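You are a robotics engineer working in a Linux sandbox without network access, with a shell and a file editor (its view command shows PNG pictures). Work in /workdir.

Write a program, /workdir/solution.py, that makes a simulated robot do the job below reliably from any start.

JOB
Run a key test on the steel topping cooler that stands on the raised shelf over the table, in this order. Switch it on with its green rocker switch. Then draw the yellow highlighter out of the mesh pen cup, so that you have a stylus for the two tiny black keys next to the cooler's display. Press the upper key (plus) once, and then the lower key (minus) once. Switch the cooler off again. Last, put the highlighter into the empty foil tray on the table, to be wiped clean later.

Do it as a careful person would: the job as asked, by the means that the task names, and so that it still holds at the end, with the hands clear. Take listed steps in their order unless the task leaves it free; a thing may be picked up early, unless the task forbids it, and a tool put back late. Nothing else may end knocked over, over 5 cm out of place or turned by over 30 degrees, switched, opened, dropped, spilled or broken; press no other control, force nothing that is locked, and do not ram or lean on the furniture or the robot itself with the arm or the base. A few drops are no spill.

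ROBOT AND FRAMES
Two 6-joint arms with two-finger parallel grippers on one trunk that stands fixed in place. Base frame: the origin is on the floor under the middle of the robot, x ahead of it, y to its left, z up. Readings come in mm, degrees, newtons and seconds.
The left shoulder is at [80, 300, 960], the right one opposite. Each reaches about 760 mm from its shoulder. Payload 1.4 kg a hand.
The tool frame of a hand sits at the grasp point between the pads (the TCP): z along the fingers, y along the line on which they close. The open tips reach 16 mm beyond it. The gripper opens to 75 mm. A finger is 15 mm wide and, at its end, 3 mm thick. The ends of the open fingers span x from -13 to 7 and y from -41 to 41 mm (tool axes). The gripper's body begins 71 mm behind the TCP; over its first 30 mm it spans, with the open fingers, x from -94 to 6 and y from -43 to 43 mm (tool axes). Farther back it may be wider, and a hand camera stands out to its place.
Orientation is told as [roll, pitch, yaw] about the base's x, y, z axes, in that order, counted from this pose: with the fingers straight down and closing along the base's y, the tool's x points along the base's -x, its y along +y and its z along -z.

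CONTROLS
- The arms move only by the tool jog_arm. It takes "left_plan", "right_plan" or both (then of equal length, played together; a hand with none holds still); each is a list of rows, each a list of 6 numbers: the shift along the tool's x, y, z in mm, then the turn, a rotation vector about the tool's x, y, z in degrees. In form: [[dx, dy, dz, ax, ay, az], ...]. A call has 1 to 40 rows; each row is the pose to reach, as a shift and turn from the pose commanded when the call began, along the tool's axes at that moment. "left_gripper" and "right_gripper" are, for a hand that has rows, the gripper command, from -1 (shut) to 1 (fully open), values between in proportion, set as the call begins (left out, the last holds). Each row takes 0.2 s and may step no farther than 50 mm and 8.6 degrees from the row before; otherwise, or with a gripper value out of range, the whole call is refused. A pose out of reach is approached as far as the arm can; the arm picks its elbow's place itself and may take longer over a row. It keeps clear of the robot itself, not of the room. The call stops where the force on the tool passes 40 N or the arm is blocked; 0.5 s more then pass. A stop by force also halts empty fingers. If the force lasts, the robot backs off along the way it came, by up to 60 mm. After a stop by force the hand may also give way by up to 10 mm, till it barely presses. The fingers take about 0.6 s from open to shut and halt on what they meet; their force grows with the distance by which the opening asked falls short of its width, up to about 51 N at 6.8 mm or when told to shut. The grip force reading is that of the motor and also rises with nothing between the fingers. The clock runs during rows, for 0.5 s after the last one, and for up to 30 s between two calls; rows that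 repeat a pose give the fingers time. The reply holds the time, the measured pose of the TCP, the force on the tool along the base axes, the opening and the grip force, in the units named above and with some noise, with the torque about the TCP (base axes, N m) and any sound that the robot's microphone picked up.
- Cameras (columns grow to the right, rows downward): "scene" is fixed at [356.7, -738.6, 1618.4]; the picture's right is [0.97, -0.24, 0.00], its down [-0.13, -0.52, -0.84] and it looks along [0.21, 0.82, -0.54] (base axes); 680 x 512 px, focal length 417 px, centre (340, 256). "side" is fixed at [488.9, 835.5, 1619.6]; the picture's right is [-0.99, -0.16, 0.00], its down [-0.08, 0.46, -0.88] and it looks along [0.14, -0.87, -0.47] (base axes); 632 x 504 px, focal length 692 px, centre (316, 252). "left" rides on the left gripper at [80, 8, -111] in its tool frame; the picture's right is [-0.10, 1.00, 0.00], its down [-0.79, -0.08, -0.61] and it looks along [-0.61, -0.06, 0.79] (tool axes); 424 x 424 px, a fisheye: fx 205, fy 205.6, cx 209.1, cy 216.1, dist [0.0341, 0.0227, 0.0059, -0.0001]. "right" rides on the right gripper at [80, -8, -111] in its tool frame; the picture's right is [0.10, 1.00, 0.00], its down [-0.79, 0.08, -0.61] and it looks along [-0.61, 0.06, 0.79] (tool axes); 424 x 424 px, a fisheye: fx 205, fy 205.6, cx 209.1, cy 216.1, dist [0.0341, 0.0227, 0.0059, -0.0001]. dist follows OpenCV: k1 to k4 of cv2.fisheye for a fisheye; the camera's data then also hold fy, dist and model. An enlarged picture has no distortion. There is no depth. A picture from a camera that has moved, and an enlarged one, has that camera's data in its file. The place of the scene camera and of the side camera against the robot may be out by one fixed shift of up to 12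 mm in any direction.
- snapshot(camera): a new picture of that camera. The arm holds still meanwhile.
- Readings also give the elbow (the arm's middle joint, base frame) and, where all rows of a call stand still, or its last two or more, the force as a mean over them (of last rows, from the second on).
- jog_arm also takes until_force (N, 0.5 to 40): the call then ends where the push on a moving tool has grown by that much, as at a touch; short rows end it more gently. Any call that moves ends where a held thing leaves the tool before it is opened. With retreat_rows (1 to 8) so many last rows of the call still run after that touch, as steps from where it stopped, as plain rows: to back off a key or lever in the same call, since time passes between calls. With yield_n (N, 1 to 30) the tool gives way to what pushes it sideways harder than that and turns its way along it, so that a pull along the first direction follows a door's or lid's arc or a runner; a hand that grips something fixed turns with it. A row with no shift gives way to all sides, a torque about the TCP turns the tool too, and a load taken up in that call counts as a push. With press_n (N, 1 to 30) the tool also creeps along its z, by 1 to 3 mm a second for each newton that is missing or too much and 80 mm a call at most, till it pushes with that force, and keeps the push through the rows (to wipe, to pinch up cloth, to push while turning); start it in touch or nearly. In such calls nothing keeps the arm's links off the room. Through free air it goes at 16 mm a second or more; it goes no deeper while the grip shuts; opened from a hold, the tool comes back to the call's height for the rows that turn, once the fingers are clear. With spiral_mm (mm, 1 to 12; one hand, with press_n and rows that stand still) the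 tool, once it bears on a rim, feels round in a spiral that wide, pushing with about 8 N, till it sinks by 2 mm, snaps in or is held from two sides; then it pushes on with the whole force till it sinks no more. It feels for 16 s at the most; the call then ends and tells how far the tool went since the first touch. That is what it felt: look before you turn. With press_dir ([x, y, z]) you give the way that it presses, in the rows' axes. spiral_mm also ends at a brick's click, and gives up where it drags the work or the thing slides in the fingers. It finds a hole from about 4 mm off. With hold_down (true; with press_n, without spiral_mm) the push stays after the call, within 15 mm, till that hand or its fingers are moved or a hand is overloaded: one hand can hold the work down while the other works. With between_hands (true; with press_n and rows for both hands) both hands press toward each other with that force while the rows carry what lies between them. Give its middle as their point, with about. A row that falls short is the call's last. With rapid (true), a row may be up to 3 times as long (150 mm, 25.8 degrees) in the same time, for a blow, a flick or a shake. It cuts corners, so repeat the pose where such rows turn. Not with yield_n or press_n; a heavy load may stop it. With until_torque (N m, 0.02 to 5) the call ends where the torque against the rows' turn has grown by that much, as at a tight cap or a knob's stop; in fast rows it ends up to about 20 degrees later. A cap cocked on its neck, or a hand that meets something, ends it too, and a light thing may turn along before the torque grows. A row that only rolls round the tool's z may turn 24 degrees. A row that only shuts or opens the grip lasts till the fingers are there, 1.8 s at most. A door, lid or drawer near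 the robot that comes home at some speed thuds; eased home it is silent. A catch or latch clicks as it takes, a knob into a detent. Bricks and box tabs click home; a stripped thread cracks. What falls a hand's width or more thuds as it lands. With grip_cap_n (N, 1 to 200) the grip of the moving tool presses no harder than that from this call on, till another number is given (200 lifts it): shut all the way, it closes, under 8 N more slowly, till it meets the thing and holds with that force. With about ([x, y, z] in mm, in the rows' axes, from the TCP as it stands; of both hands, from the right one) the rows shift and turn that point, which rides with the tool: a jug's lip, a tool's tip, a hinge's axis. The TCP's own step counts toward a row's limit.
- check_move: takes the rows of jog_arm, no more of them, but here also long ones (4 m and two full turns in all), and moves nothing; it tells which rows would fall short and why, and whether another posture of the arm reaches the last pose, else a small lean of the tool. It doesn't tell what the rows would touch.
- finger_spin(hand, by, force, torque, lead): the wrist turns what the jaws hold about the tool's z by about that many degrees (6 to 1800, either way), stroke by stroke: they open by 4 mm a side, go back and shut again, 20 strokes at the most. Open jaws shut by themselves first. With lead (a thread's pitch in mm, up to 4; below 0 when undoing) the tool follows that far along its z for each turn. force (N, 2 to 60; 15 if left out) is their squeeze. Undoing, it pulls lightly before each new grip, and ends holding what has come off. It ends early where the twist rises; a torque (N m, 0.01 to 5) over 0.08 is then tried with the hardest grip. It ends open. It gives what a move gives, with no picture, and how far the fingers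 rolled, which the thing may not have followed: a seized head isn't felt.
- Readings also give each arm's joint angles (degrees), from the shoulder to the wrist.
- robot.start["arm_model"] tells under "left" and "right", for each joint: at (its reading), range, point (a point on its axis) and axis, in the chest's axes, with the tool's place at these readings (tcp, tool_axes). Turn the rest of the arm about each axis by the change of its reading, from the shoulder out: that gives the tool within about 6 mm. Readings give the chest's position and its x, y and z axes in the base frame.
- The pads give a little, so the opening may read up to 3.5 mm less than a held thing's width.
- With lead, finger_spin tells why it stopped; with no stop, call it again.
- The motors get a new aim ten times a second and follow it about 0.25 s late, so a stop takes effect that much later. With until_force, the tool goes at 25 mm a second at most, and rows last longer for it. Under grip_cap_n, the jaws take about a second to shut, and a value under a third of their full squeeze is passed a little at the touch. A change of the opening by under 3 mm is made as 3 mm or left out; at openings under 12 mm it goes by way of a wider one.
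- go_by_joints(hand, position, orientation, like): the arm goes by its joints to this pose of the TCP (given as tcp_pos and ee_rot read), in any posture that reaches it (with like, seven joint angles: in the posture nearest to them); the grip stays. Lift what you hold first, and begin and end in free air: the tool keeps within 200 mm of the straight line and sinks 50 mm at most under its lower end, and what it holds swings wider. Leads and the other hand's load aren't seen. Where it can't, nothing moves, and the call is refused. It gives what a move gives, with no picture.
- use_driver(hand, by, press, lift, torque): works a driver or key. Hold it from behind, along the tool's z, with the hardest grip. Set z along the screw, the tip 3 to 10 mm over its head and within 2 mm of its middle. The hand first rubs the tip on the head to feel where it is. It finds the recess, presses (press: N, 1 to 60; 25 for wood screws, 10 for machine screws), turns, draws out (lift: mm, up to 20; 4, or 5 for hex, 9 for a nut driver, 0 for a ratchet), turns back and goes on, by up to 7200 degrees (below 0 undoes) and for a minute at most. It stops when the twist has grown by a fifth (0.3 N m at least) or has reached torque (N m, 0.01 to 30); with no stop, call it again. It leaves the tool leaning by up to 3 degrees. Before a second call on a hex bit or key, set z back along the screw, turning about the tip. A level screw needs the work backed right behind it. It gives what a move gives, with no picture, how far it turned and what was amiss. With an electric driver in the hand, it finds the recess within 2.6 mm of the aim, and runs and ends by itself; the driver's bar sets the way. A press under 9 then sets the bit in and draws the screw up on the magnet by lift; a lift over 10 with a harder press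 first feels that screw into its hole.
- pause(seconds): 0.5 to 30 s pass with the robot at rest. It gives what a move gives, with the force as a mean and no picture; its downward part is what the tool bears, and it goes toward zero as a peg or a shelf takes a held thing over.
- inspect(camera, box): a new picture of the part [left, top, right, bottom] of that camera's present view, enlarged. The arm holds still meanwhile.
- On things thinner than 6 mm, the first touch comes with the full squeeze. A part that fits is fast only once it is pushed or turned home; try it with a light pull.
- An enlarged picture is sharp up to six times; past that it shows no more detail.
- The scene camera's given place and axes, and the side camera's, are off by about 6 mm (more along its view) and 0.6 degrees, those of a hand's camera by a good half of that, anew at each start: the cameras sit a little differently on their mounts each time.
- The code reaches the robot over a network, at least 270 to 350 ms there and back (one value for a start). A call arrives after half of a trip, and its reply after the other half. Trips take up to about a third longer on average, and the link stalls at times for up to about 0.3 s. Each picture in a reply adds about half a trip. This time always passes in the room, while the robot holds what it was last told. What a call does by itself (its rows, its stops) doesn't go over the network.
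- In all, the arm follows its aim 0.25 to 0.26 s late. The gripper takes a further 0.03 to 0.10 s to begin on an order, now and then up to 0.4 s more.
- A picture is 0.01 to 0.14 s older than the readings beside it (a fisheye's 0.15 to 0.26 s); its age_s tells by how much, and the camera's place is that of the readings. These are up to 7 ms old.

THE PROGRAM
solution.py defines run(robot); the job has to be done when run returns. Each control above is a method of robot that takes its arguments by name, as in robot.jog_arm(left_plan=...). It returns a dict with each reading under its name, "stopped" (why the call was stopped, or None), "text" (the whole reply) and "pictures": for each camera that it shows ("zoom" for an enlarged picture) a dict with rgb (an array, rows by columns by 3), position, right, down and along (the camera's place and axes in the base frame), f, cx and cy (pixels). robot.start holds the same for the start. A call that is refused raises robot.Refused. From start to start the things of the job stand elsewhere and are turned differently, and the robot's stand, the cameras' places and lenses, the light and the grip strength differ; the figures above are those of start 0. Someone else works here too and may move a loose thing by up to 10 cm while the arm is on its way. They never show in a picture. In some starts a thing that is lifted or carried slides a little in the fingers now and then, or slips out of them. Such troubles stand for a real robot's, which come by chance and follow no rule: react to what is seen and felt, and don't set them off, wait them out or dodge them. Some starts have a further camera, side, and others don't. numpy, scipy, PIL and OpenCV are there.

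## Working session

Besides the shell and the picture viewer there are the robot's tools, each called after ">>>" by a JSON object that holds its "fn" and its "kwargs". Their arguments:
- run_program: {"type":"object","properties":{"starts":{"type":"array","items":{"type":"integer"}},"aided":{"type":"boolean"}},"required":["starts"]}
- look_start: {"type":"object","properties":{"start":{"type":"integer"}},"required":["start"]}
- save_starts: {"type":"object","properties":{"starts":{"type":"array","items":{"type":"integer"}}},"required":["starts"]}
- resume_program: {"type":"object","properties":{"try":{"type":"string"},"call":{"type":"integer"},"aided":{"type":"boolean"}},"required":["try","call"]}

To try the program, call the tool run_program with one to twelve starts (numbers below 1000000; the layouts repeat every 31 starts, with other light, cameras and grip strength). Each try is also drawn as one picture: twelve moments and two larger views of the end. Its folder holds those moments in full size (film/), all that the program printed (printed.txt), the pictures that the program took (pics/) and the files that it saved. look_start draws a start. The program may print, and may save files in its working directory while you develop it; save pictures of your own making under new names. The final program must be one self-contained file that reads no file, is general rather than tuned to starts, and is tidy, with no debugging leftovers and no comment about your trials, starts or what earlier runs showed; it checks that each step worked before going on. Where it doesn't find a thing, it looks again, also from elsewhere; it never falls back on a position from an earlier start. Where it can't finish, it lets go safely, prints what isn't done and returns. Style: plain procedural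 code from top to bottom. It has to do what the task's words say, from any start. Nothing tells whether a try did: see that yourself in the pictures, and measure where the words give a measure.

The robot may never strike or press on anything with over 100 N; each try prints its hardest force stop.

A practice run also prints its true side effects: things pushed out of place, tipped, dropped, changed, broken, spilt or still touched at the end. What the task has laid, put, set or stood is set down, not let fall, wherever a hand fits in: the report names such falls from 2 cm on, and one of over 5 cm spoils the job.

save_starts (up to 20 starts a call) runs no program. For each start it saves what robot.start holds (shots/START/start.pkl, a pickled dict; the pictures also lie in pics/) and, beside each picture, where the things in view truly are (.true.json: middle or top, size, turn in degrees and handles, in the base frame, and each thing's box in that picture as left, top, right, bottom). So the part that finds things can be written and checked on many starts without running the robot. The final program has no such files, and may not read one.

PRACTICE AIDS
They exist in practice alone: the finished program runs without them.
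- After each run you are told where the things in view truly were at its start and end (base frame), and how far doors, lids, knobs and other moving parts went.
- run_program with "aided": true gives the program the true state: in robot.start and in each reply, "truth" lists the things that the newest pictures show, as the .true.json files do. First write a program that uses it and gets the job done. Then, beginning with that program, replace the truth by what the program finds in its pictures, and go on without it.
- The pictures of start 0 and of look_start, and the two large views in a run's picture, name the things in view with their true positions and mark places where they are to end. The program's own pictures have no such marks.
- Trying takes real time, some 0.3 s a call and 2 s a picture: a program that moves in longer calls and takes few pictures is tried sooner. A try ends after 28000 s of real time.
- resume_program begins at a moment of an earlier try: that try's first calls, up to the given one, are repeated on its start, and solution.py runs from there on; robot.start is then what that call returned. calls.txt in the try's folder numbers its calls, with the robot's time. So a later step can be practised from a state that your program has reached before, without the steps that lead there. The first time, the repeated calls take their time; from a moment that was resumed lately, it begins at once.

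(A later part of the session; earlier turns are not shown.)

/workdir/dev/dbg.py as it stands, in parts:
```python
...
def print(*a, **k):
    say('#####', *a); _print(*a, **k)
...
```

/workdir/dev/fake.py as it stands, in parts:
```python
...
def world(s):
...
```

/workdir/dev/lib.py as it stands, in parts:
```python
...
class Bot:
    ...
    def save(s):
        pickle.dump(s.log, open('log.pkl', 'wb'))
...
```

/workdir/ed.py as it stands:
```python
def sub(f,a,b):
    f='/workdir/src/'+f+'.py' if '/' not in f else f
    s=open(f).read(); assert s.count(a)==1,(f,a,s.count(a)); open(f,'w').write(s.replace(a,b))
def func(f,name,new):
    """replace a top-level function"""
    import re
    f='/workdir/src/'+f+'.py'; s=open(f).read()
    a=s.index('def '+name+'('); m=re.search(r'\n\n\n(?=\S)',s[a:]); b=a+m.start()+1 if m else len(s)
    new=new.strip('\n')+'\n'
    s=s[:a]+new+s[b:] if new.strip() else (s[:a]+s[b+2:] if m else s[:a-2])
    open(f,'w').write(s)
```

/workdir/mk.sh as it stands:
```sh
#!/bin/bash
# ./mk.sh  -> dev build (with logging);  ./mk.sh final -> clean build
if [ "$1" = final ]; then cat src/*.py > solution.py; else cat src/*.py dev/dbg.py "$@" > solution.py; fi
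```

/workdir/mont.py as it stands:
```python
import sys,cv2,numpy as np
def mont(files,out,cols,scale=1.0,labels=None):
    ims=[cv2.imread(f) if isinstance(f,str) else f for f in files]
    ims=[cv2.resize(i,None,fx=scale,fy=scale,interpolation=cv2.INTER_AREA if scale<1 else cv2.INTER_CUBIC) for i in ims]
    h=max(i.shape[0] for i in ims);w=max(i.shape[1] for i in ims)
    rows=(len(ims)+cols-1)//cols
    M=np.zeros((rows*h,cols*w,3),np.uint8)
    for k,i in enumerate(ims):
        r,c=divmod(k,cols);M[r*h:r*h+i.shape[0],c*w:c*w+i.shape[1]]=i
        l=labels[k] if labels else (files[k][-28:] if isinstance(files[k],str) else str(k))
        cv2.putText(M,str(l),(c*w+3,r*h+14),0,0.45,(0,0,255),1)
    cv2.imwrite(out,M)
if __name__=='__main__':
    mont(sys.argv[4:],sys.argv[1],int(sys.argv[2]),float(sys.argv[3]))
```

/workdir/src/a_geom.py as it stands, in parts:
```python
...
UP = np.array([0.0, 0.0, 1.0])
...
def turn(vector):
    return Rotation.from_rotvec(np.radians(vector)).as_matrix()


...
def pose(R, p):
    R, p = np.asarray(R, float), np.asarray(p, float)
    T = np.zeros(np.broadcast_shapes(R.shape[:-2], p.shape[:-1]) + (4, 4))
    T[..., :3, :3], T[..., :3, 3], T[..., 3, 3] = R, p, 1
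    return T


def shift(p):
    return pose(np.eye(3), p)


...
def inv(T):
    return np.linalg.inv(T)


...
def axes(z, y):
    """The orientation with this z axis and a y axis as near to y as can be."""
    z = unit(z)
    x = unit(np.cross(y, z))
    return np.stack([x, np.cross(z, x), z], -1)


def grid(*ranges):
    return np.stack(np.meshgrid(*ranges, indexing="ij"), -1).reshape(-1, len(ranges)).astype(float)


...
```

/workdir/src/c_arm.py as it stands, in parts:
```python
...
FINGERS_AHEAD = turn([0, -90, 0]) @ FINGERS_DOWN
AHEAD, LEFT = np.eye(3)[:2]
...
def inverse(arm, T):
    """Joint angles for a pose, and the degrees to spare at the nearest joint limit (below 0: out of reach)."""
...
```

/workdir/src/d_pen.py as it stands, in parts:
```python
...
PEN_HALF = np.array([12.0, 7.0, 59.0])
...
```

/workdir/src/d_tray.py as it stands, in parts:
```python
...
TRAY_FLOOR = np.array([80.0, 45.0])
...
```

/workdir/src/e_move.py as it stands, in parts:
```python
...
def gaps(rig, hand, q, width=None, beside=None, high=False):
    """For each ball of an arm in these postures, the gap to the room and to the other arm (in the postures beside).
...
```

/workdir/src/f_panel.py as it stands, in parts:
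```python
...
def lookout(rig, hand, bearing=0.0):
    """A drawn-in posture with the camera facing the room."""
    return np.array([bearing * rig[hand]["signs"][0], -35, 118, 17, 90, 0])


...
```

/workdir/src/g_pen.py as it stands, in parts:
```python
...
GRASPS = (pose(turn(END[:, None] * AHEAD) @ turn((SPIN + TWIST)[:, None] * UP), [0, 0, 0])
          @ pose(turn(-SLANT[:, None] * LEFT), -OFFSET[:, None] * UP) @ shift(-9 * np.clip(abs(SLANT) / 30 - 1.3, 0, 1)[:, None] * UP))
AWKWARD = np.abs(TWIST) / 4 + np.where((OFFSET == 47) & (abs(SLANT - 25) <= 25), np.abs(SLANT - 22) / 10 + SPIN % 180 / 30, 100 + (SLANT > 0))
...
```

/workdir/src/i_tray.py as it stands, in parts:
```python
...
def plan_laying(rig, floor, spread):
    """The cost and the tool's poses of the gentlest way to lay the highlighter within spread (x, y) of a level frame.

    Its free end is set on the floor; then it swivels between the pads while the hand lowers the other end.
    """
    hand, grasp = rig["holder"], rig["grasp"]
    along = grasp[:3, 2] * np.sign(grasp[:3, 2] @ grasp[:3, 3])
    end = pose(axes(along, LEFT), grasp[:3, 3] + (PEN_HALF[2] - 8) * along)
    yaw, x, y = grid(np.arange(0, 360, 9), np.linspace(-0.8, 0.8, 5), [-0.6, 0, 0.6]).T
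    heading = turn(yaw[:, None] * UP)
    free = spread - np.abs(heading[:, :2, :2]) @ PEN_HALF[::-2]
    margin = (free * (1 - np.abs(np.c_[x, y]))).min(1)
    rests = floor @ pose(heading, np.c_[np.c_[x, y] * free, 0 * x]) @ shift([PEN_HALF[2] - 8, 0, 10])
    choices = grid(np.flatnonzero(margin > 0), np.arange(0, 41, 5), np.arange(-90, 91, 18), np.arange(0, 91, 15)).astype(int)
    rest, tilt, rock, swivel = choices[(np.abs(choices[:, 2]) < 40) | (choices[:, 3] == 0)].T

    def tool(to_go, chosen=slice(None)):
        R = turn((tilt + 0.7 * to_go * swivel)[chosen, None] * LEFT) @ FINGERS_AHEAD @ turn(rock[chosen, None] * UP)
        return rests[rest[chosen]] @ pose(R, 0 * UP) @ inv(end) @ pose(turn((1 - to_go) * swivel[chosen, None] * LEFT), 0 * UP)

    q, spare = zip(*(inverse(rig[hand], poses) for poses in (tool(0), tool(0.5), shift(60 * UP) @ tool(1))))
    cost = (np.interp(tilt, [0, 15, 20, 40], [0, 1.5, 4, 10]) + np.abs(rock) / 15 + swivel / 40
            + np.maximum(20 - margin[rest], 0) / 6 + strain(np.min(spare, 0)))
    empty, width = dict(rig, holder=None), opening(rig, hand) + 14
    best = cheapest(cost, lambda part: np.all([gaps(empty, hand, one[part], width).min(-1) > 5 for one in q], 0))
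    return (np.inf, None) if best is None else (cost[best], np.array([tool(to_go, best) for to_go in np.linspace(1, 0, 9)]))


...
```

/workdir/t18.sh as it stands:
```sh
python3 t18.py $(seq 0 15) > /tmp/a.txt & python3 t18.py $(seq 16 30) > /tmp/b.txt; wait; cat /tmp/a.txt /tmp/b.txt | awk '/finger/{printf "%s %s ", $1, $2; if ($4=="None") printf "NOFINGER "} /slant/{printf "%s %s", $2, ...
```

```bash
cd /workdir && cat > t19.py <<'E'
from dev.fake import *
s=int(sys.argv[1])
rig=world(s); hand='right'
print(rig[hand]['limits'].T)
rig.update(holder=hand,grasp=inv(GRASPS[AWKWARD.argmin()]),pen=None); put(rig,hand,lookout(rig,hand).astype(float),13)
floor=rig['tray']; spread=TRAY_FLOOR; grasp=rig['grasp']
along = grasp[:3, 2] * np.sign(grasp[:3, 2] @ grasp[:3, 3])
end = pose(axes(along, LEFT), grasp[:3, 3] + (PEN_HALF[2] - 8) * along)
yaw, x, y = grid(np.arange(0, 360, 9), np.linspace(-0.8, 0.8, 5), [-0.6, 0, 0.6]).T
heading = turn(yaw[:, None] * UP)
free = spread - np.abs(heading[:, :2, :2]) @ PEN_HALF[::-2]
margin = (free * (1 - np.abs(np.c_[x, y]))).min(1)
rests = floor @ pose(heading, np.c_[np.c_[x, y] * free, 0 * x]) @ shift([PEN_HALF[2] - 8, 0, 10])
choices = grid(np.flatnonzero(margin > 0), np.arange(0, 41, 5), np.arange(-90, 91, 18), np.arange(0, 91, 15)).astype(int)
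rest, tilt, rock, swivel = choices[(np.abs(choices[:, 2]) < 40) | (choices[:, 3] == 0)].T
def tool(to_go, chosen=slice(None)):
    R = turn((tilt + 0.7 * to_go * swivel)[chosen, None] * LEFT) @ FINGERS_AHEAD @ turn(rock[chosen, None] * UP)
    return rests[rest[chosen]] @ pose(R, 0 * UP) @ inv(end) @ pose(turn((1 - to_go) * swivel[chosen, None] * LEFT), 0 * UP)
q, spare = zip(*(inverse(rig[hand], poses) for poses in (tool(0), tool(0.5), shift(60 * UP) @ tool(1))))
sp=np.min(spare,0); ok=np.flatnonzero(sp>0); print(len(ok),(sp>5).sum())
g=gaps(dict(rig,holder=None),hand,q[0][ok],27)
o=np.argsort(-g.min(1))[:25]
for i in o:
    k=ok[i]; print('yaw',yaw[rest[k]],x[rest[k]],y[rest[k]],'tilt',tilt[k],'rock',rock[k],'sw',swivel[k],'spare %.1f'%sp[k],'gap %.1f'%g[i].min(),g[i].argmin(),q[0][k])
E
python3 t19.py 28
```

```text
[[-148.   -88.    13.8  -88.     2.  -118. ]
 [ 173.   118.   175.    88.   178.   118. ]]
1475 1430
yaw 144.0 -0.4 0.6 tilt 30 rock 54 sw 0 spare 24.1 gap 0.6 26 [ 1.5 67.4 47.  -1.9 50.6 32.4]
yaw 144.0 -0.8 0.6 tilt 30 rock 54 sw 0 spare 25.0 gap 0.6 26 [ 2.5 67.1 47.7 -2.6 51.5 32.9]
yaw 144.0 -0.4 0.0 tilt 30 rock 54 sw 0 spare 24.4 gap 0.5 26 [ 1.5 67.2 47.3 -2.  50.6 32.4]
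yaw 144.0 -0.8 0.0 tilt 30 rock 54 sw 0 spare 25.4 gap 0.5 26 [ 2.5 66.9 48.  -2.7 51.5 32.9]
yaw 144.0 -0.4 -0.6 tilt 30 rock 54 sw 0 spare 24.8 gap 0.3 26 [ 1.5 67.1 47.6 -2.2 50.6 32.4]
yaw 144.0 -0.8 -0.6 tilt 30 rock 54 sw 0 spare 25.7 gap 0.3 26 [ 2.5 66.8 48.2 -2.8 51.5 32.9]
yaw 144.0 0.0 0.6 tilt 30 rock 54 sw 0 spare 22.9 gap 0.1 26 [ 0.5 67.8 46.2 -1.1 49.7 32. ]
yaw 144.0 0.0 -0.6 tilt 30 rock 90 sw 0 spare 1.7 gap 0.0 23 [ 1.1 69.1 39.  15.3 58.6 59.9]
yaw 144.0 -0.4 -0.6 tilt 30 rock 90 sw 0 spare 7.6 gap 0.0 23 [ 2.1 68.6 40.  14.4 59.5 60.5]
yaw 144.0 -0.8 -0.6 tilt 30 rock 90 sw 0 spare 10.1 gap 0.0 23 [ 3.1 68.2 40.9 13.7 60.3 61.2]
yaw 144.0 0.0 0.0 tilt 30 rock 54 sw 0 spare 23.3 gap 0.0 26 [ 0.5 67.6 46.4 -1.2 49.7 31.9]
yaw 144.0 -0.4 0.0 tilt 30 rock 90 sw 0 spare 6.3 gap -0.0 26 [ 2.1 68.8 39.7 14.6 59.5 60.5]
yaw 144.0 -0.8 0.0 tilt 30 rock 90 sw 0 spare 9.2 gap -0.0 26 [ 3.1 68.4 40.5 13.8 60.3 61.2]
yaw 144.0 -0.4 0.6 tilt 30 rock 90 sw 0 spare 4.6 gap -0.1 26 [ 2.1 69.  39.3 14.8 59.5 60.5]
yaw 144.0 -0.8 0.6 tilt 30 rock 90 sw 0 spare 8.1 gap -0.1 26 [ 3.1 68.6 40.2 14.  60.3 61.2]
yaw 144.0 0.0 -0.6 tilt 30 rock 54 sw 0 spare 23.7 gap -0.1 26 [ 0.5 67.5 46.7 -1.4 49.7 31.9]
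yaw 144.0 0.8 -0.6 tilt 30 rock 54 sw 0 spare 20.5 gap -0.2 26 [-1.4 68.5 44.6  0.5 47.9 30.9]
yaw 144.0 0.8 0.0 tilt 30 rock 54 sw 0 spare 20.0 gap -0.2 26 [-1.4 68.6 44.3  0.6 47.9 30.9]
yaw 144.0 0.8 0.6 tilt 30 rock 54 sw 0 spare 19.6 gap -0.3 26 [-1.4 68.8 43.9  0.8 47.9 30.9]
yaw 144.0 0.8 -0.6 tilt 30 rock 72 sw 0 spare 14.8 gap -1.0 26 [-1.2 68.7 42.   7.6 53.  44.9]
yaw 144.0 0.8 0.0 tilt 30 rock 72 sw 0 spare 14.1 gap -1.1 26 [-1.1 68.9 41.7  7.8 53.  44.9]
yaw 144.0 0.8 0.6 tilt 30 rock 72 sw 0 spare 13.5 gap -1.2 26 [-1.1 69.  41.3  7.9 53.  44.9]
yaw 144.0 0.40000000000000013 0.6 tilt 30 rock 54 sw 0 spare 21.4 gap -1.7 26 [-0.4 68.2 45.1 -0.2 48.8 31.4]
yaw 144.0 0.40000000000000013 0.0 tilt 30 rock 54 sw 0 spare 21.8 gap -1.8 26 [-0.5 68.1 45.4 -0.4 48.8 31.4]
yaw 144.0 0.40000000000000013 -0.6 tilt 30 rock 54 sw 0 spare 22.2 gap -1.8 26 [-0.5 67.9 45.7 -0.5 48.8 31.4]
```

```bash
cd /workdir && cat >> t19.py <<'E'
print()
for t in (25,30,35,40):
  for ro in (0,18,36,54,72):
    m=np.flatnonzero((tilt[ok]==t)&(abs(rock[ok])==ro))
    if not len(m): print(t,ro,'none', sp[(tilt==t)&(abs(rock)==ro)].max()); continue
    i=m[g[m].min(1).argmax()]; k=ok[i]; print('yaw',yaw[rest[k]],x[rest[k]],y[rest[k]],'tilt',tilt[k],'rock',rock[k],'sw',swivel[k],'spare %.1f'%sp[k],'gap %.1f'%g[i].min(),g[i].argmin(),q[0][k])
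E
python3 t19.py 28 | tail -21
```

```text
yaw 144.0 0.8 -0.6 tilt 25 rock 0 sw 0 spare 25.3 gap -44.2 15 [ -3.1  72.3  46.7 -18.1  27.3  -9.8]
yaw 153.0 -0.8 -0.6 tilt 25 rock 18 sw 0 spare 1.2 gap -39.0 15 [-0.6 79.9 30.6 -7.5 27.1  4.7]
yaw 153.0 -0.4 -0.6 tilt 25 rock 36 sw 0 spare 6.9 gap -24.0 15 [-1.2 78.2 32.8 -5.1 32.5 19.2]
yaw 153.0 -0.8 -0.6 tilt 25 rock 54 sw 0 spare 9.0 gap -3.2 26 [-0.1 76.2 34.9 -1.1 39.  32.9]
yaw 144.0 0.8 -0.6 tilt 25 rock 72 sw 0 spare 30.3 gap -8.4 26 [-2.1 67.6 50.5 -5.  50.2 49.4]
yaw 144.0 0.8 -0.6 tilt 30 rock 0 sw 0 spare 10.4 gap -25.6 15 [ -2.3  72.9  37.7   0.1  29.3 -18.3]
yaw 144.0 0.8 0.0 tilt 30 rock 18 sw 0 spare 18.8 gap -20.7 15 [-2.  70.8 42.3 -4.3 35.6  0.3]
yaw 144.0 0.8 -0.6 tilt 30 rock 36 sw 0 spare 21.7 gap -6.3 15 [-1.7 69.2 44.7 -3.8 42.  16.3]
yaw 144.0 -0.4 0.6 tilt 30 rock 54 sw 0 spare 24.1 gap 0.6 26 [ 1.5 67.4 47.  -1.9 50.6 32.4]
yaw 144.0 0.8 -0.6 tilt 30 rock 72 sw 0 spare 14.8 gap -1.0 26 [-1.2 68.7 42.   7.6 53.  44.9]
35 0 none -8.692688700144089
35 18 none -3.265418958802087
35 36 none -1.4088055029764917
35 54 none -2.752111689861721
35 72 none -7.191139329194215
40 0 none -27.399003952580728
40 18 none -21.132626264405047
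40 36 none -18.908451066282936
40 54 none -20.23553879727453
40 72 none -24.86140783092432
```

```bash
cd /workdir && python3 - <<'E'
from ed import *
sub('i_tray','''    margin = (free * (1 - np.abs(np.c_[x, y]))).min(1)''','''    margin = (free - np.abs(np.c_[x, y] * free)).min(1)''')
sub('i_tray','''np.flatnonzero(margin > 0), np.arange(0, 41, 5), np.arange(-90, 91, 18), np.arange(0, 91, 15)).astype(int)
    rest, tilt, rock, swivel = choices[(np.abs(choices[:, 2]) < 40) | (choices[:, 3] == 0)].T''','''XX''')
sub('i_tray','''    choices = grid(XX''','''    rest, tilt, rock, swivel = grid(np.flatnonzero(margin > -12), range(0, 41, 5), range(-54, 55, 18), range(0, 91, 15)).T.astype(int)''')
sub('i_tray','''np.maximum(20 - margin[rest], 0) / 6''','''np.interp(margin[rest], [-12, 0, 20], [7, 3, 0])''')
E
./mk.sh && time bash t18.sh | awk '{for(i=1;i<=NF;i++) if($i=="laying" && $(i+2)>4) print}'
```

```text
1 right 25.0 tray 334 5.5 laying right 5.5 tcp [-13.6 4.4 100.9] [ 44.3 -14.4 18.5] pitch 43 70 rock 0 [-69. 13. 115. 48. 70. -78.] 1s
20 left 50.0 tray 524 inf laying right 5.3 tcp [-15.7 -5.1 81.1] [-41.5 -13.5 35.4] pitch 26 40 rock 0 [ 12. 49. 63. 58. 139. 76.] 1s
22 left 25.0 tray 608 4.4 laying left 4.4 tcp [15.7 -5.1 81.1] [ 41.5 -13.5 35.4] pitch 21 35 rock 0 [ -8. 49. 69. 24. 47. -41.] 1s
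23 left 45.0 tray 592 inf laying right 8.3 tcp [-11.7 -10.4 74.3] [-27.8 -18.7 43.5] pitch 21 30 rock 0 [ 17. 59. 48. 49. 147. 61.] 1s
25 right 25.0 tray 331 5.9 laying right 5.9 tcp [ 13.6 -4.4 100.9] [-44.3 14.4 18.5] pitch 43 70 rock 0 [-88. 13. 114. 49. 70. -81.] 1s
28 left 40.0 tray 703 inf laying right 12.6 tcp [ -0.7 -18.6 74.3] [ 9.9 -33.2 43.5] pitch 21 30 rock 0 [ 7. 63. 47. 16. 60. -19.] 2s
30 left 25.0 tray 562 4.4 laying left 4.4 tcp [-16.5 0. 81.1] [-43.7 0. 35.4] pitch 21 35 rock 0 [-14. 54. 56. 53. 37. -68.] 1s
real	0m25.576s
user	0m41.127s
sys	0m1.478s
```

>>> {"fn": "run_program", "kwargs": {"starts": [0,1,4,28]}}

```text
start 0: the program ran to its end; ended at 445 s after 272 calls; force stops 0; side effects: none; picture: runs/011_start0/film.png
truly, at the start (base frame, mm): topping cooler power switch middle [760.0, 372.0, 1250.0], turned to -7.0 degrees (shut -7.0, open 7.0); highlighter middle [595.0, 58.0, 914.0], turned 7.0 degrees; topping cooler warmer key middle [761.0, 342.0, 1210.0], slid to -0.0 (shut 0.0, open 2.0); topping cooler colder key middle [761.0, 342.0, 1191.0], slid to -0.0 (shut 0.0, open 2.0); foil tray middle [678.0, -114.0, 871.0], turned 22.0 degrees; mesh pen cup middle [608.0, 62.0, 899.0], turned 7.0 degrees; pan divider bar middle [736.0, 400.0, 1115.0], turned 8.0 degrees
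truly, at the end (base frame, mm): topping cooler power switch middle [760.0, 372.0, 1250.0], turned to -7.0 degrees (shut -7.0, open 7.0); highlighter middle [593.0, 219.0, 862.0], turned -53.0 degrees; topping cooler warmer key middle [761.0, 342.0, 1210.0], slid to -0.0 (shut 0.0, open 2.0); topping cooler colder key middle [761.0, 342.0, 1191.0], slid to -0.0 (shut 0.0, open 2.0); foil tray middle [678.0, -114.0, 871.0], turned 22.0 degrees; pan divider bar middle [736.0, 400.0, 1115.0], turned 8.0 degrees; mesh pen cup middle [607.0, 62.0, 899.0], turned 7.0 degrees
truly, parts that move: topping cooler power switch turns from -7 (shut) to 7 (open) degrees: -7 at the start, -7 to 7 on the way, -7 at the end; topping cooler warmer key slides from 0 (shut) to 2 (open) mm: -0 at the start, -0 to 2 on the way, -0 at the end; topping cooler colder key slides from 0 (shut) to 2 (open) mm: -0 at the start, -0 to 2 on the way, -0 at the end; desk fan speed dial turns from 0 (shut) to 180 (open) degrees: 0 at the start, 0 to 0 on the way, 0 at the end; tape roll turns from 0 (shut) to 360 (open) degrees: -0 at the start, -0 to -0 on the way, -0 at the end
Setback: the tray isn't where it was
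Setback: the tray isn't where it was
Setback: the tray isn't where it was
Setback: the tray isn't where it was
Setback: the tray isn't where it was
Setback: the tray isn't where it was
Setback: the tray isn't where it was
Setback: the tray isn't where it was
Not done: put the highlighter into the tray, take the hands away

start 1: the program ran to its end; ended at 318 s after 206 calls; force stops 0; side effects: none; picture: runs/011_start1/film.png
truly, at the start (base frame, mm): topping cooler power switch middle [752.0, -408.0, 1250.0], turned to -7.0 degrees (shut -7.0, open 7.0); highlighter middle [401.0, -456.0, 914.0], turned -48.0 degrees; topping cooler warmer key middle [728.0, -426.0, 1210.0], slid to -0.0 (shut 0.0, open 2.0); topping cooler colder key middle [728.0, -426.0, 1191.0], slid to -0.0 (shut 0.0, open 2.0); foil tray middle [232.0, -586.0, 871.0], turned -153.0 degrees; mesh pen cup middle [411.0, -464.0, 899.0], turned -48.0 degrees; pan divider bar middle [761.0, -372.0, 1115.0], turned -47.0 degrees; power adaptor middle [675.0, -651.0, 865.0], turned -33.0 degrees; pail lid middle [509.0, -408.0, 458.0], turned -126.0 degrees
truly, at the end (base frame, mm): topping cooler power switch middle [752.0, -408.0, 1250.0], turned to -7.0 degrees (shut -7.0, open 7.0); highlighter middle [646.0, -246.0, 862.0], turned -115.0 degrees; topping cooler warmer key middle [728.0, -426.0, 1210.0], slid to -0.0 (shut 0.0, open 2.0); topping cooler colder key middle [728.0, -426.0, 1191.0], slid to -0.0 (shut 0.0, open 2.0); foil tray middle [232.0, -586.0, 871.0], turned -153.0 degrees; mesh pen cup middle [410.0, -463.0, 899.0], turned -47.0 degrees; pan divider bar middle [761.0, -372.0, 1115.0], turned -47.0 degrees
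truly, parts that move: topping cooler power switch turns from -7 (shut) to 7 (open) degrees: -7 at the start, -7 to 7 on the way, -7 at the end; topping cooler warmer key slides from 0 (shut) to 2 (open) mm: -0 at the start, -0 to 2 on the way, -0 at the end; topping cooler colder key slides from 0 (shut) to 2 (open) mm: -0 at the start, -0 to 2 on the way, -0 at the end; tape roll turns from 0 (shut) to 360 (open) degrees: -0 at the start, -0 to -0 on the way, -0 at the end
Setback: there is no room above the place
Setback: there is no room above the place
Setback: there is no room above the place
Setback: there is no room above the place
Setback: there is no room above the place
Setback: there is no room above the place
Setback: there is no room above the place
Setback: there is no room above the place
Not done: put the highlighter into the tray, take the hands away

start 4: the program ran to its end; ended at 347 s after 221 calls; force stops 0; side effects: none; picture: runs/011_start4/film.png
truly, at the start (base frame, mm): topping cooler power switch middle [403.0, 762.0, 1250.0], turned to -7.0 degrees (shut -7.0, open 7.0); highlighter middle [443.0, 411.0, 914.0], turned 41.0 degrees; topping cooler warmer key middle [421.0, 738.0, 1210.0], slid to -0.0 (shut 0.0, open 2.0); topping cooler colder key middle [421.0, 738.0, 1191.0], slid to -0.0 (shut 0.0, open 2.0); foil tray middle [699.0, 296.0, 871.0], turned 138.0 degrees; mesh pen cup middle [451.0, 420.0, 899.0], turned 41.0 degrees
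truly, at the end (base frame, mm): topping cooler power switch middle [403.0, 762.0, 1250.0], turned to -7.0 degrees (shut -7.0, open 7.0); highlighter middle [671.0, 156.0, 862.0], turned -75.0 degrees; topping cooler warmer key middle [421.0, 738.0, 1210.0], slid to -0.0 (shut 0.0, open 2.0); topping cooler colder key middle [421.0, 738.0, 1191.0], slid to -0.0 (shut 0.0, open 2.0); foil tray middle [699.0, 296.0, 871.0], turned 138.0 degrees; mesh pen cup middle [451.0, 420.0, 899.0], turned 41.0 degrees
truly, parts that move: topping cooler power switch turns from -7 (shut) to 7 (open) degrees: -7 at the start, -7 to 7 on the way, -7 at the end; topping cooler warmer key slides from 0 (shut) to 2 (open) mm: -0 at the start, -0 to 2 on the way, -0 at the end; topping cooler colder key slides from 0 (shut) to 2 (open) mm: -0 at the start, -0 to 2 on the way, -0 at the end; desk fan speed dial turns from 0 (shut) to 180 (open) degrees: 0 at the start, 0 to 0 on the way, 0 at the end; tape roll turns from 0 (shut) to 360 (open) degrees: -0 at the start, -0 to -0 on the way, -0 at the end; tray sealer head turns from 0 (shut) to 62 (open) degrees: -0 at the start, -0 to -0 on the way, -0 at the end; tray sealer power switch turns from -7 (shut) to 7 (open) degrees: -7 at the start, -7 to -7 on the way, -7 at the end
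Setback: the tray isn't where it was
Setback: the tray isn't where it was
Setback: the tray isn't where it was
Setback: the tray isn't where it was
Setback: the tray isn't where it was
Setback: the tray isn't where it was
Setback: the tray isn't where it was
Setback: the tray isn't where it was
Not done: put the highlighter into the tray, take the hands away

start 28: the program ran to its end; ended at 397 s after 242 calls; force stops 0; side effects: none; picture: runs/011_start28/film.png
truly, at the start (base frame, mm): topping cooler power switch middle [779.0, 369.0, 1250.0], turned to -7.0 degrees (shut -7.0, open 7.0); highlighter middle [603.0, 62.0, 914.0], turned 5.0 degrees; topping cooler warmer key middle [779.0, 339.0, 1210.0], slid to -0.0 (shut 0.0, open 2.0); topping cooler colder key middle [779.0, 339.0, 1191.0], slid to -0.0 (shut 0.0, open 2.0); foil tray middle [745.0, -139.0, 871.0], turned -84.0 degrees; mesh pen cup middle [615.0, 65.0, 899.0], turned 5.0 degrees; pan divider bar middle [755.0, 398.0, 1115.0], turned 6.0 degrees
truly, at the end (base frame, mm): topping cooler power switch middle [779.0, 369.0, 1250.0], turned to -7.0 degrees (shut -7.0, open 7.0); highlighter middle [626.0, -112.0, 862.0], turned -101.0 degrees; topping cooler warmer key middle [779.0, 339.0, 1210.0], slid to -0.0 (shut 0.0, open 2.0); topping cooler colder key middle [779.0, 339.0, 1191.0], slid to -0.0 (shut 0.0, open 2.0); foil tray middle [755.0, -139.0, 871.0], turned -85.0 degrees; pan divider bar middle [755.0, 398.0, 1115.0], turned 6.0 degrees
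truly, parts that move: topping cooler power switch turns from -7 (shut) to 7 (open) degrees: -7 at the start, -7 to 7 on the way, -7 at the end; topping cooler warmer key slides from 0 (shut) to 2 (open) mm: -0 at the start, -0 to 2 on the way, -0 at the end; topping cooler colder key slides from 0 (shut) to 2 (open) mm: -0 at the start, -0 to 2 on the way, -0 at the end; desk fan speed dial turns from 0 (shut) to 180 (open) degrees: 0 at the start, 0 to 0 on the way, 0 at the end; tape roll turns from 0 (shut) to 360 (open) degrees: -0 at the start, -0 to -0 on the way, -0 at the end; tray sealer head turns from 0 (shut) to 62 (open) degrees: -0 at the start, -0 to -0 on the way, -0 at the end
Setback: the tray isn't where it was
Setback: the tray isn't where it was
Setback: the tray isn't where it was
Setback: the tray isn't where it was
Setback: the tray isn't where it was
Setback: the tray isn't where it was
Setback: the tray isn't where it was
Setback: the tray isn't where it was
Not done: put the highlighter into the tray, take the hands away
```

```bash
cd /workdir && for s in 0 4 28; do echo "--- $s"; awk '/===== put_in_tray/{p=1} p' runs/011_start$s/trace.txt | grep -v 'spring\|fingers' | head -24 | cut -c1-150; done
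```

```text
--- 0
===== put_in_tray
  pic 99 right sight_tray<look_at_tray<put_in_tray<attempt
    tray [ 677.7 -123.6   22.6] moved [-19.5   3.   -0. ] 0.68
    laying left inf
  pic 100 left view_pen<measure_grasp<hand_over
    fit_pen 1 [ 0.1  0.8 -0.3 -0.4 -0.7 -0.2] 8.6 0.93 [ 606.6   55.4 1142.8] tilt 94
    grasp [32.  -0.8 42.7] slant -137.0 ends [-8.2 -1.2 -0.4] [72.2 -0.4 85.9] w 12.9 slid 1.1
  pic 101 right view_pen<close_on_pen<hand_over<put_in_tray
    fit_pen 1 [ 7.3 -1.7 10.8  0.2  1.8 -0.9] 8.5 1.00 [ 600.9   66.9 1139.7] tilt 95
  pic 102 right view_pen<close_on_pen<hand_over<put_in_tray
    fit_pen 1 [ 0.6 -0.8 -1.7  0.  -0.1  0.1] 3.5 0.98 [ 600.3   65.2 1139. ] tilt 95
  pic 103 right view_pen<close_on_pen<hand_over<put_in_tray
    fit_pen 1 [ 0.   0.7 -0.6  0.   0.3 -0.3] 4.1 0.98 [ 600.1   64.7 1139.7] tilt 95
  pic 104 right view_pen<measure_grasp<hand_over
    fit_pen 1 [ 0.7  0.9 -0.3  0.2 -0.8 -0.2] 7.5 1.00 [ 599.3   64.5 1140.4] tilt 95
    grasp [16.5  0.9 43.5] slant 19.5 ends [36.2  0.7 99.1] [ -3.2   1.2 -12.2] w 13.2 slid 2.0
    laying right 2.7 tcp [-14.7  -1.1  82. ] [-46.   -1.1  19.6] pitch 28 46 rock -0 [14. 47. 73. 16. 84. -6.]
  pic 105 right view_pen<measure_grasp<put_in_tray
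    fit_pen 1 [-0.3  0.5  0.5  0.2 -0.1 -0.1] 5.6 0.95 [ 693.8 -117.6 1033.7] tilt 137
    grasp [16.4  0.5 44. ] slant 19.3 ends [35.9  0.4 99.7] [ -3.1   0.7 -11.6] w 13.2 slid 0.7
  pic 106 right sight_tray<put_in_tray<attempt
    tray [698.  -92.7 -59.9] moved [ 30.6  20.7 -82.5] 0.28
##### Setback: the tray isn't where it was
  pic 107 scene find_tray<put_in_tray<attempt
--- 4
===== put_in_tray
  pic 77 left sight_tray<look_at_tray<put_in_tray<attempt
    tray [695.2 292.5 -41.2] moved [-15.    1.5  -0. ] 0.61
    laying left 3.4 tcp [-19.7  -3.4  88.8] [-50.   -8.2  40.1] pitch 25 38 rock -0 [ -8.  47.  71.  18.  59. -28.]
  pic 78 left view_pen<measure_grasp<put_in_tray
    fit_pen 1 [-0.9  0.4 -0.9  0.2 -0.7 -0. ] 8.7 0.92 [ 710.5  284.  1044.6] tilt 43
    grasp [22.6 -0.4 51.2] slant -157.4 ends [-0.1 -0.2 -3.2] [ 45.3  -0.7 105.7] w 13.0 slid 2.0
  pic 79 left sight_tray<put_in_tray<attempt
    tray [698.3 244.3  39.8] moved [ 34.1 -34.3  81. ] 0.23
##### Setback: the tray isn't where it was
  pic 80 scene find_tray<put_in_tray<attempt
    tray [707.4 283.8 -39.7] moved [  26.1 -184.2  -81. ] 0.66
  pic 81 scene sight_tray<find_tray<put_in_tray<attempt
    tray [706.4 282.6 -41.2] moved [-0.  -1.5 -1.5] 0.76
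  pic 82 left sight_tray<look_at_tray<put_in_tray<attempt
    tray [696.1 293.6 -41.2] moved [-15.    1.5  -0. ] 0.66
    laying left 3.4 tcp [-21.6  -3.2  88.4] [-51.4  -7.9  38.8] pitch 24 37 rock -0 [ -9.  47.  71.  17.  59. -28.]
  pic 83 left view_pen<measure_grasp<put_in_tray
    fit_pen 1 [-0.1  0.4  6.2 -0.  -4.  -0. ] 5.6 0.94 [ 706.3  288.7 1052.1] tilt 40
    grasp [20.1 -0.4 45.5] slant -153.4 ends [-6.3 -0.5 -7.2] [46.6 -0.4 98.2] w 13.0 slid 8.3
  pic 84 left sight_tray<put_in_tray<attempt
    tray [699.2 245.4  39.8] moved [ 34.1 -34.3  81. ] 0.21
##### Setback: the tray isn't where it was
  pic 85 scene find_tray<put_in_tray<attempt
--- 28
===== put_in_tray
  pic 85 right sight_tray<look_at_tray<put_in_tray<attempt
    tray [ 756.6 -148.3  -82.7] moved [ 9. 27. -0.] 0.72
    laying left inf
  pic 86 left view_pen<measure_grasp<hand_over
    fit_pen 1 [-2.4  0.5  0.3 -0.4 -4.7 -0.1] 6.3 0.99 [ 635.1   -8.  1116.5] tilt 92
    grasp [28.6 -0.5 38.8] slant -139.8 ends [-9.5 -0.8 -6.3] [66.6 -0.1 83.9] w 12.9 slid 7.6
  pic 87 right view_pen<close_on_pen<hand_over<put_in_tray
    fit_pen 1 [ 3.6 -2.4 13.1 -0.1 -0.8 -0.1] 7.6 0.97 [ 632.7    5.1 1113.1] tilt 92
  pic 88 right view_pen<close_on_pen<hand_over<put_in_tray
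    fit_pen 1 [-0.5  0.1  0.   0.   0.4  0. ] 3.9 0.97 [ 633.1    5.1 1113.3] tilt 92
  pic 89 right view_pen<close_on_pen<hand_over<put_in_tray
    fit_pen 1 [-2.   1.1  5.2 -0.1 -1.6  0.5] 8.1 0.91 [ 635.3   10.2 1114.5] tilt 92
  pic 90 right view_pen<close_on_pen<hand_over<put_in_tray
    fit_pen 1 [-1.   1.  -0.7  0.   1.2 -0. ] 7.0 0.92 [ 636.1    9.4 1115.7] tilt 92
  pic 91 right view_pen<close_on_pen<hand_over<put_in_tray
    fit_pen 1 [ 1.3 -1.4 -3.   0.  -2.2 -0.3] 5.8 0.98 [ 634.8    6.4 1114.3] tilt 92
  pic 92 right view_pen<measure_grasp<hand_over
    fit_pen 1 [ 3.4  0.2 -1.8  0.3 -3.  -0.1] 7.6 0.93 [ 631.     5.1 1116. ] tilt 92
    grasp [26.2  0.2 34.3] slant 25.0 ends [51.1 -0.  87.8] [  1.2   0.5 -19.1] w 12.9 slid 7.5
    laying right 16.3 tcp [-17.5  -9.6  77.1] [-10.9 -18.6  64.1] pitch 16 20 rock -16 [ 6. 65. 46.  3. 58.  3.]
  pic 93 right view_pen<measure_grasp<put_in_tray
    fit_pen 1 [-2.   0.2  1.1 -0.   1.6 -0.1] 5.2 0.96 [ 739.2 -116.  1032.9] tilt 132
    grasp [24.8  0.2 36.1] slant 26.6 ends [51.2  0.2 88.9] [ -1.6   0.2 -16.6] w 12.9 slid 4.0
```

```bash
cd /workdir && cat lv.py; python3 lv.py 011_start0 3 0.8 99 105 106 && cp v/a.png v/b.png && python3 lv.py 011_start4 3 0.8 77 78 79 && python3 -c "
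from PIL import Image
a,b=Image.open('v/b.png'),Image.open('v/a.png'); c=Image.new('RGB',(max(a.width,b.width),a.height+b.height)); c.paste(a,(0,0)); c.paste(b,(0,a.height)); c.save('v/a.png'); print(c.size)"
```

```text
import sys,pickle,cv2
from mont import mont
def pics(run):
    L=pickle.load(open(run+'/log.pkl','rb')); out=[]
    for i,(t,r) in enumerate(L):
        for c,p in (r.get('pictures') or {}).items(): out.append((i,t,c,p))
    return out
if __name__=='__main__':
    P=pics(sys.argv[1]); cols=int(sys.argv[2]); sc=float(sys.argv[3])
    if len(sys.argv)>4: P=[P[int(k)] for k in sys.argv[4:]]
    mont([p[3]['rgb'][:,:,::-1].copy() for p in P],'v/a.png',cols,sc,[f'{p[0]} {p[1]} {p[2]}' for p in P])Traceback (most recent call last):
  File "/workdir/lv.py", line 9, in <module>
    P=pics(sys.argv[1]); cols=int(sys.argv[2]); sc=float(sys.argv[3])
  File "/workdir/lv.py", line 4, in pics
    L=pickle.load(open(run+'/log.pkl','rb')); out=[]
                  ~~~~^^^^^^^^^^^^^^^^^^^^^
FileNotFoundError: [Errno 2] No such file or directory: '011_start0/log.pkl'
```

View /workdir/v/a.png

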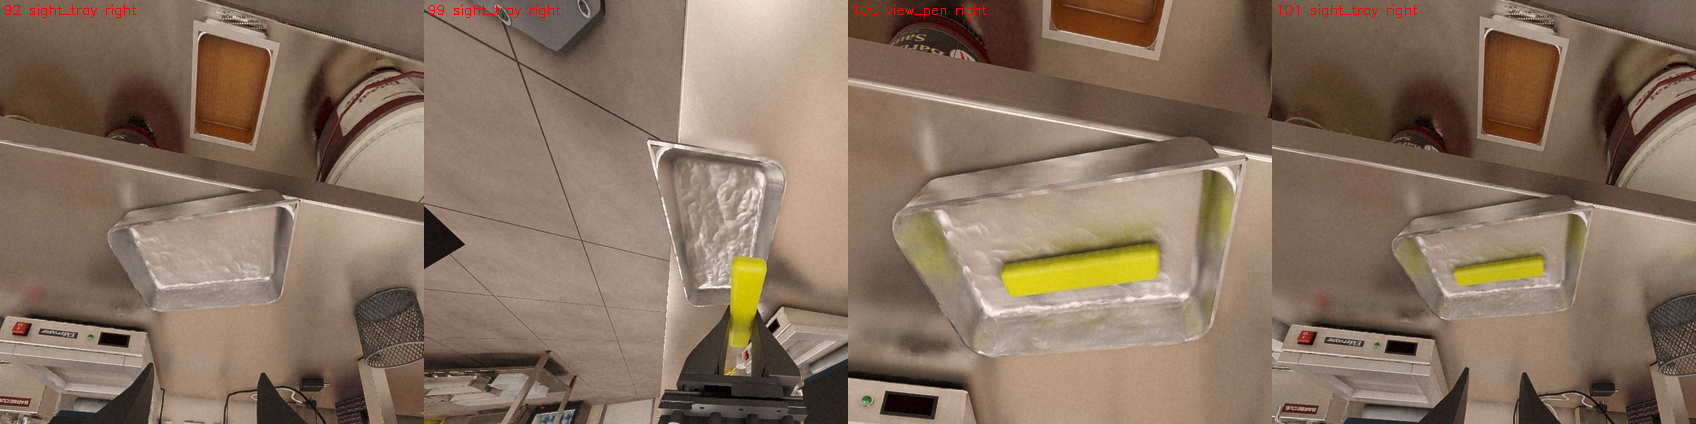

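```bash
cd /workdir && cat > lv.py <<'E'
# lv.py cols scale RUN:i,j,k RUN:l ...  -> v/a.png
import sys,pickle,cv2
from mont import mont
def pics(run):
    L=pickle.load(open(run+'/log.pkl','rb')); out=[]
    for i,(t,r) in enumerate(L):
        for c,p in (r.get('pictures') or {}).items(): out.append((i,t,c,p))
    return out
if __name__=='__main__':
    cols=int(sys.argv[1]); sc=float(sys.argv[2]); P=[]
    for a in sys.argv[3:]:
        r,ks=a.split(':'); A=pics('runs/'+r); P+=[A[int(k)] for k in ks.split(',')]
    mont([p[3]['rgb'][:,:,::-1].copy() for p in P],'v/a.png',cols,sc,[f'{p[0]} {p[1]} {p[2]}' for p in P])
E
python3 lv.py 3 0.8 011_start0:99,105,106 011_start4:77,78,79
```

```text
(no output)
```

View /workdir/v/a.png

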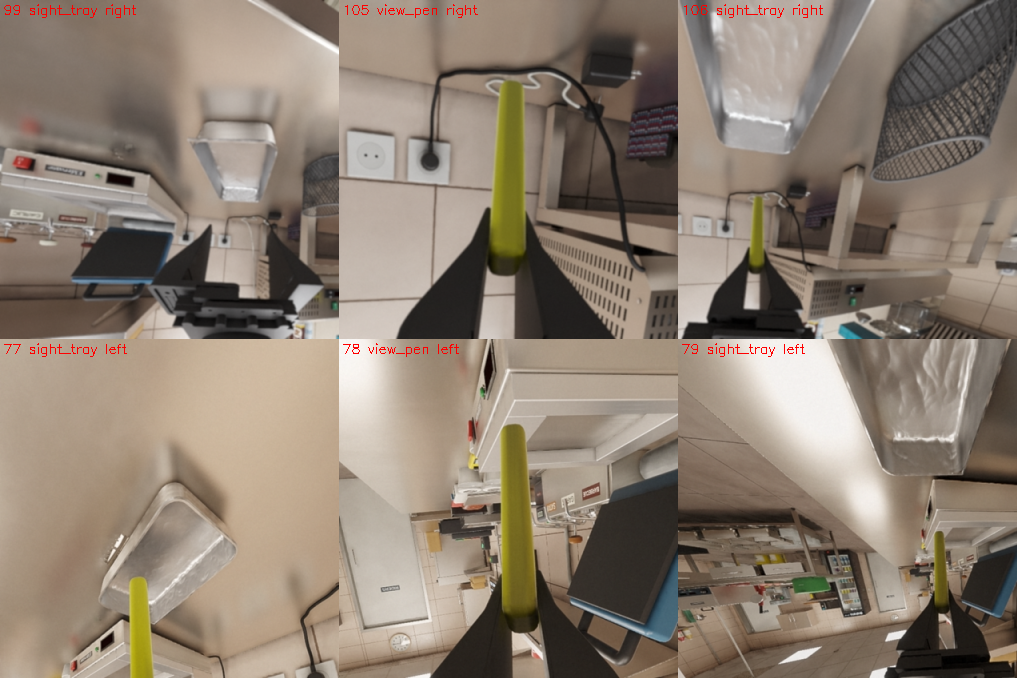

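```bash
cd /workdir && awk '/===== put_in_tray/{p=1} p' runs/011_start1/trace.txt | head -8 | cut -c1-170; for s in 0 1 4 28; do awk '/===== let_go/{p=1} p' runs/011_start$s/trace.txt | cut -c1-190; done
```

```text
===== put_in_tray
  [245s] right travel<aim_camera<look_at_tray<put_in_tray q [-55. -41. 104.  77.  93.   3.] miss [0.1 3.7 1.6] spring [-125  -46   72   32  -83 -108]
  pic 85 right sight_tray<look_at_tray<put_in_tray<attempt
    tray [ 232.7 -581.6   27.6] moved [ 1.5 -1.5  0. ] 0.61
    laying right 5.8 tcp [ 13.   -4.9 105.5] [-48.7  15.1  20.3] pitch 46 73 rock 0 [-69.  13. 114.  49.  73. -78.]
##### Setback: there is no room above the place
  pic 86 scene find_tray<put_in_tray<attempt
    tray [ 229.9 -584.1   29.1] moved [-117.  -127.7   76.5] 0.69
===== let_go
    laying right 1.6 tcp [155.3  37.7  46. ] [153.2  44.2  11. ] pitch 2 11 rock 0 [ 50.  63.  71. -32. 115.   5.]
  [416s] right travel<hover<let_go<attempt q [ 50.  50.  64. -22. 116.   1.] miss [-1.8  1.   3.3] spring [   3   96 -102  -39   42   14]
  [419s] right glide<set_down<let_go<attempt q [ 50.  56.  72. -36. 116.   1.] miss [-1.3 -0.7 -3.6] spring [ -6  80   1 -43  22 -33]
  [422s] right glide<set_down<let_go<attempt q [ 50.  63.  73. -44. 116.   1.] miss [1.  1.9 6.8] spring [-18  91 -10 -56 -12 -13]
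  fingers right 0 -> 13.5
  [429s] right set_down<let_go<attempt q [ 50.  64.  71. -33. 115.   5.] miss [ 5.5  4.9 22.6] spring [-11 147  -3 258 -23  62]
  fingers right 26.9 -> 26.7
  [434s] right glide<set_down<let_go<attempt q [ 53.  52.  92. -41. 118.   6.] miss [ 1.5 -0.7 -1.6] spring [  22 -117   35   -6   30   22]
  [440s] right glide<set_down<let_go<attempt q [ 50.  49.  65. -23. 116.   1.] miss [1.4 0.1 3.3] spring [ -5  79 -56  56  -1 -22]
  [445s] right travel<withdraw<clear_hands<let_go q [  0. -35. 118.  17.  90.   0.] miss [-3.1  0.4  5.6] spring [-33 -19  38  57 -36   4]
##### Not done: put the highlighter into the tray, take the hands away
===== let_go
    laying right 1.9 tcp [313.2  31.5  64.7] [306.1  45.6  11.3] pitch 9 23 rock 0 [ 16.  37. 110. -29. 123.  16.]
  [290s] right travel<hover<let_go<attempt q [ 16.  20.  99. -18. 126.   7.] miss [-0.3  0.9  3.2] spring [ 44  58 -65  -4  80  58]
  [293s] right glide<set_down<let_go<attempt q [ 16.  27. 109. -35. 126.   7.] miss [ 0.2  2.3 -0.6] spring [  11   23  101 -118   12   23]
  [297s] right glide<set_down<let_go<attempt q [ 16.  35. 113. -47. 126.   7.] miss [ 0.3 -2.7  4.1] spring [ -6  80  29   2   6 -21]
  fingers right 0 -> 13.6
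  [305s] right set_down<let_go<attempt q [ 16.  37. 110. -30. 123.  16.] miss [ 7.3 -0.5 13.9] spring [-13 103 -15 203 -27  42]
  fingers right 27.0 -> 26.7
  [310s] right glide<set_down<let_go<attempt q [ 21.  26. 120. -28. 128.  19.] miss [-2.7  0.9 -7.2] spring [ 26 -85  39  64  39  55]
  [315s] right glide<set_down<let_go<attempt q [ 16.  19. 100. -18. 126.   7.] miss [ 0.4 -1.5 -0.7] spring [-25  26 -40  18 -21 -16]
  [318s] right travel<withdraw<clear_hands<let_go q [  0. -35. 118.  17.  90.   0.] miss [-0.8  0.3  4.1] spring [-46 -50 110  11 -42 -12]
##### Not done: put the highlighter into the tray, take the hands away
===== let_go
    laying left 1.9 tcp [-311.5   35.7   66.4] [-304.2   49.9   10.4] pitch 8 22 rock 0 [ 23.  42. 100. -25. 125.  16.]
  [320s] left travel<hover<let_go<attempt q [ 24.  27.  90. -16. 128.   7.] miss [ 0.3 -1.3 -6.3] spring [  7   1  79 -81  38 -58]
  [323s] left glide<set_down<let_go<attempt q [ 24.  33.  99. -32. 128.   7.] miss [-2.6  0.5  0.8] spring [  1  86  19 -95  34 -48]
  [326s] left glide<set_down<let_go<attempt q [ 24.  40. 103. -43. 128.   7.] miss [-0.5 -0.8  5.4] spring [ -9 128  27 -87  31 -51]
  fingers left 0 -> 13.7
  [334s] left set_down<let_go<attempt q [ 23.  43. 100. -26. 125.  16.] miss [ 4.2 -2.4 12.2] spring [-29 134   8 131 -72  27]
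  fingers left 27.0 -> 26.6
  [338s] left glide<set_down<let_go<attempt q [ 28.  32. 111. -25. 129.  19.] miss [-0.1 -0.7 -0.7] spring [  1 -98  40   8  20   1]
  [344s] left glide<set_down<let_go<attempt q [ 24.  27.  90. -15. 128.   7.] miss [-0.9  1.1 -2.6] spring [ -1  80 -52 -12   1 -36]
  [347s] left travel<withdraw<clear_hands<let_go q [ -0. -35. 118.  17.  90.   0.] miss [-0.4 -1.5  7.6] spring [-55 -78 115  11 -63 -46]
##### Not done: put the highlighter into the tray, take the hands away
===== let_go
    laying right 2.0 tcp [-160.4   24.9   64.6] [-155.1   41.3   16.2] pitch 5 18 rock 0 [ 29.  42. 103. -30. 130.  16.]
  [369s] right travel<hover<let_go<attempt q [ 29.  27.  94. -24. 132.   5.] miss [-1.2  1.1  3.5] spring [ 31  70  22 -64  36   7]
  [372s] right glide<set_down<let_go<attempt q [ 29.  34. 102. -40. 132.   5.] miss [-0.   1.5  1.6] spring [  3  42  68 -77 -13   7]
  [375s] right glide<set_down<let_go<attempt q [ 29.  42. 105. -51. 132.   5.] miss [-0.6  1.4  3.1] spring [-16  78  48 -66 -40  19]
  fingers right 0 -> 13.7
  [383s] right set_down<let_go<attempt q [ 29.  42. 103. -31. 130.  16.] miss [0.2 0.9 6.8] spring [-34 114   3 126 -66   7]
  fingers right 26.9 -> 26.6
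  [388s] right glide<set_down<let_go<attempt q [ 34.  33. 114. -30. 135.  19.] miss [0.1 0.2 0.2] spring [  30 -101   38   91   26   44]
  [394s] right glide<set_down<let_go<attempt q [ 29.  27.  94. -24. 132.   5.] miss [-2.  -0.3 -8.9] spring [-24  27 -13  -4 -24 -23]
  [397s] right travel<withdraw<clear_hands<let_go q [  0. -35. 118.  17.  90.   0.] miss [-2.5 -0.6  4.3] spring [ -1 -18  25  62  -8 -37]
##### Not done: put the highlighter into the tray, take the hands away
```

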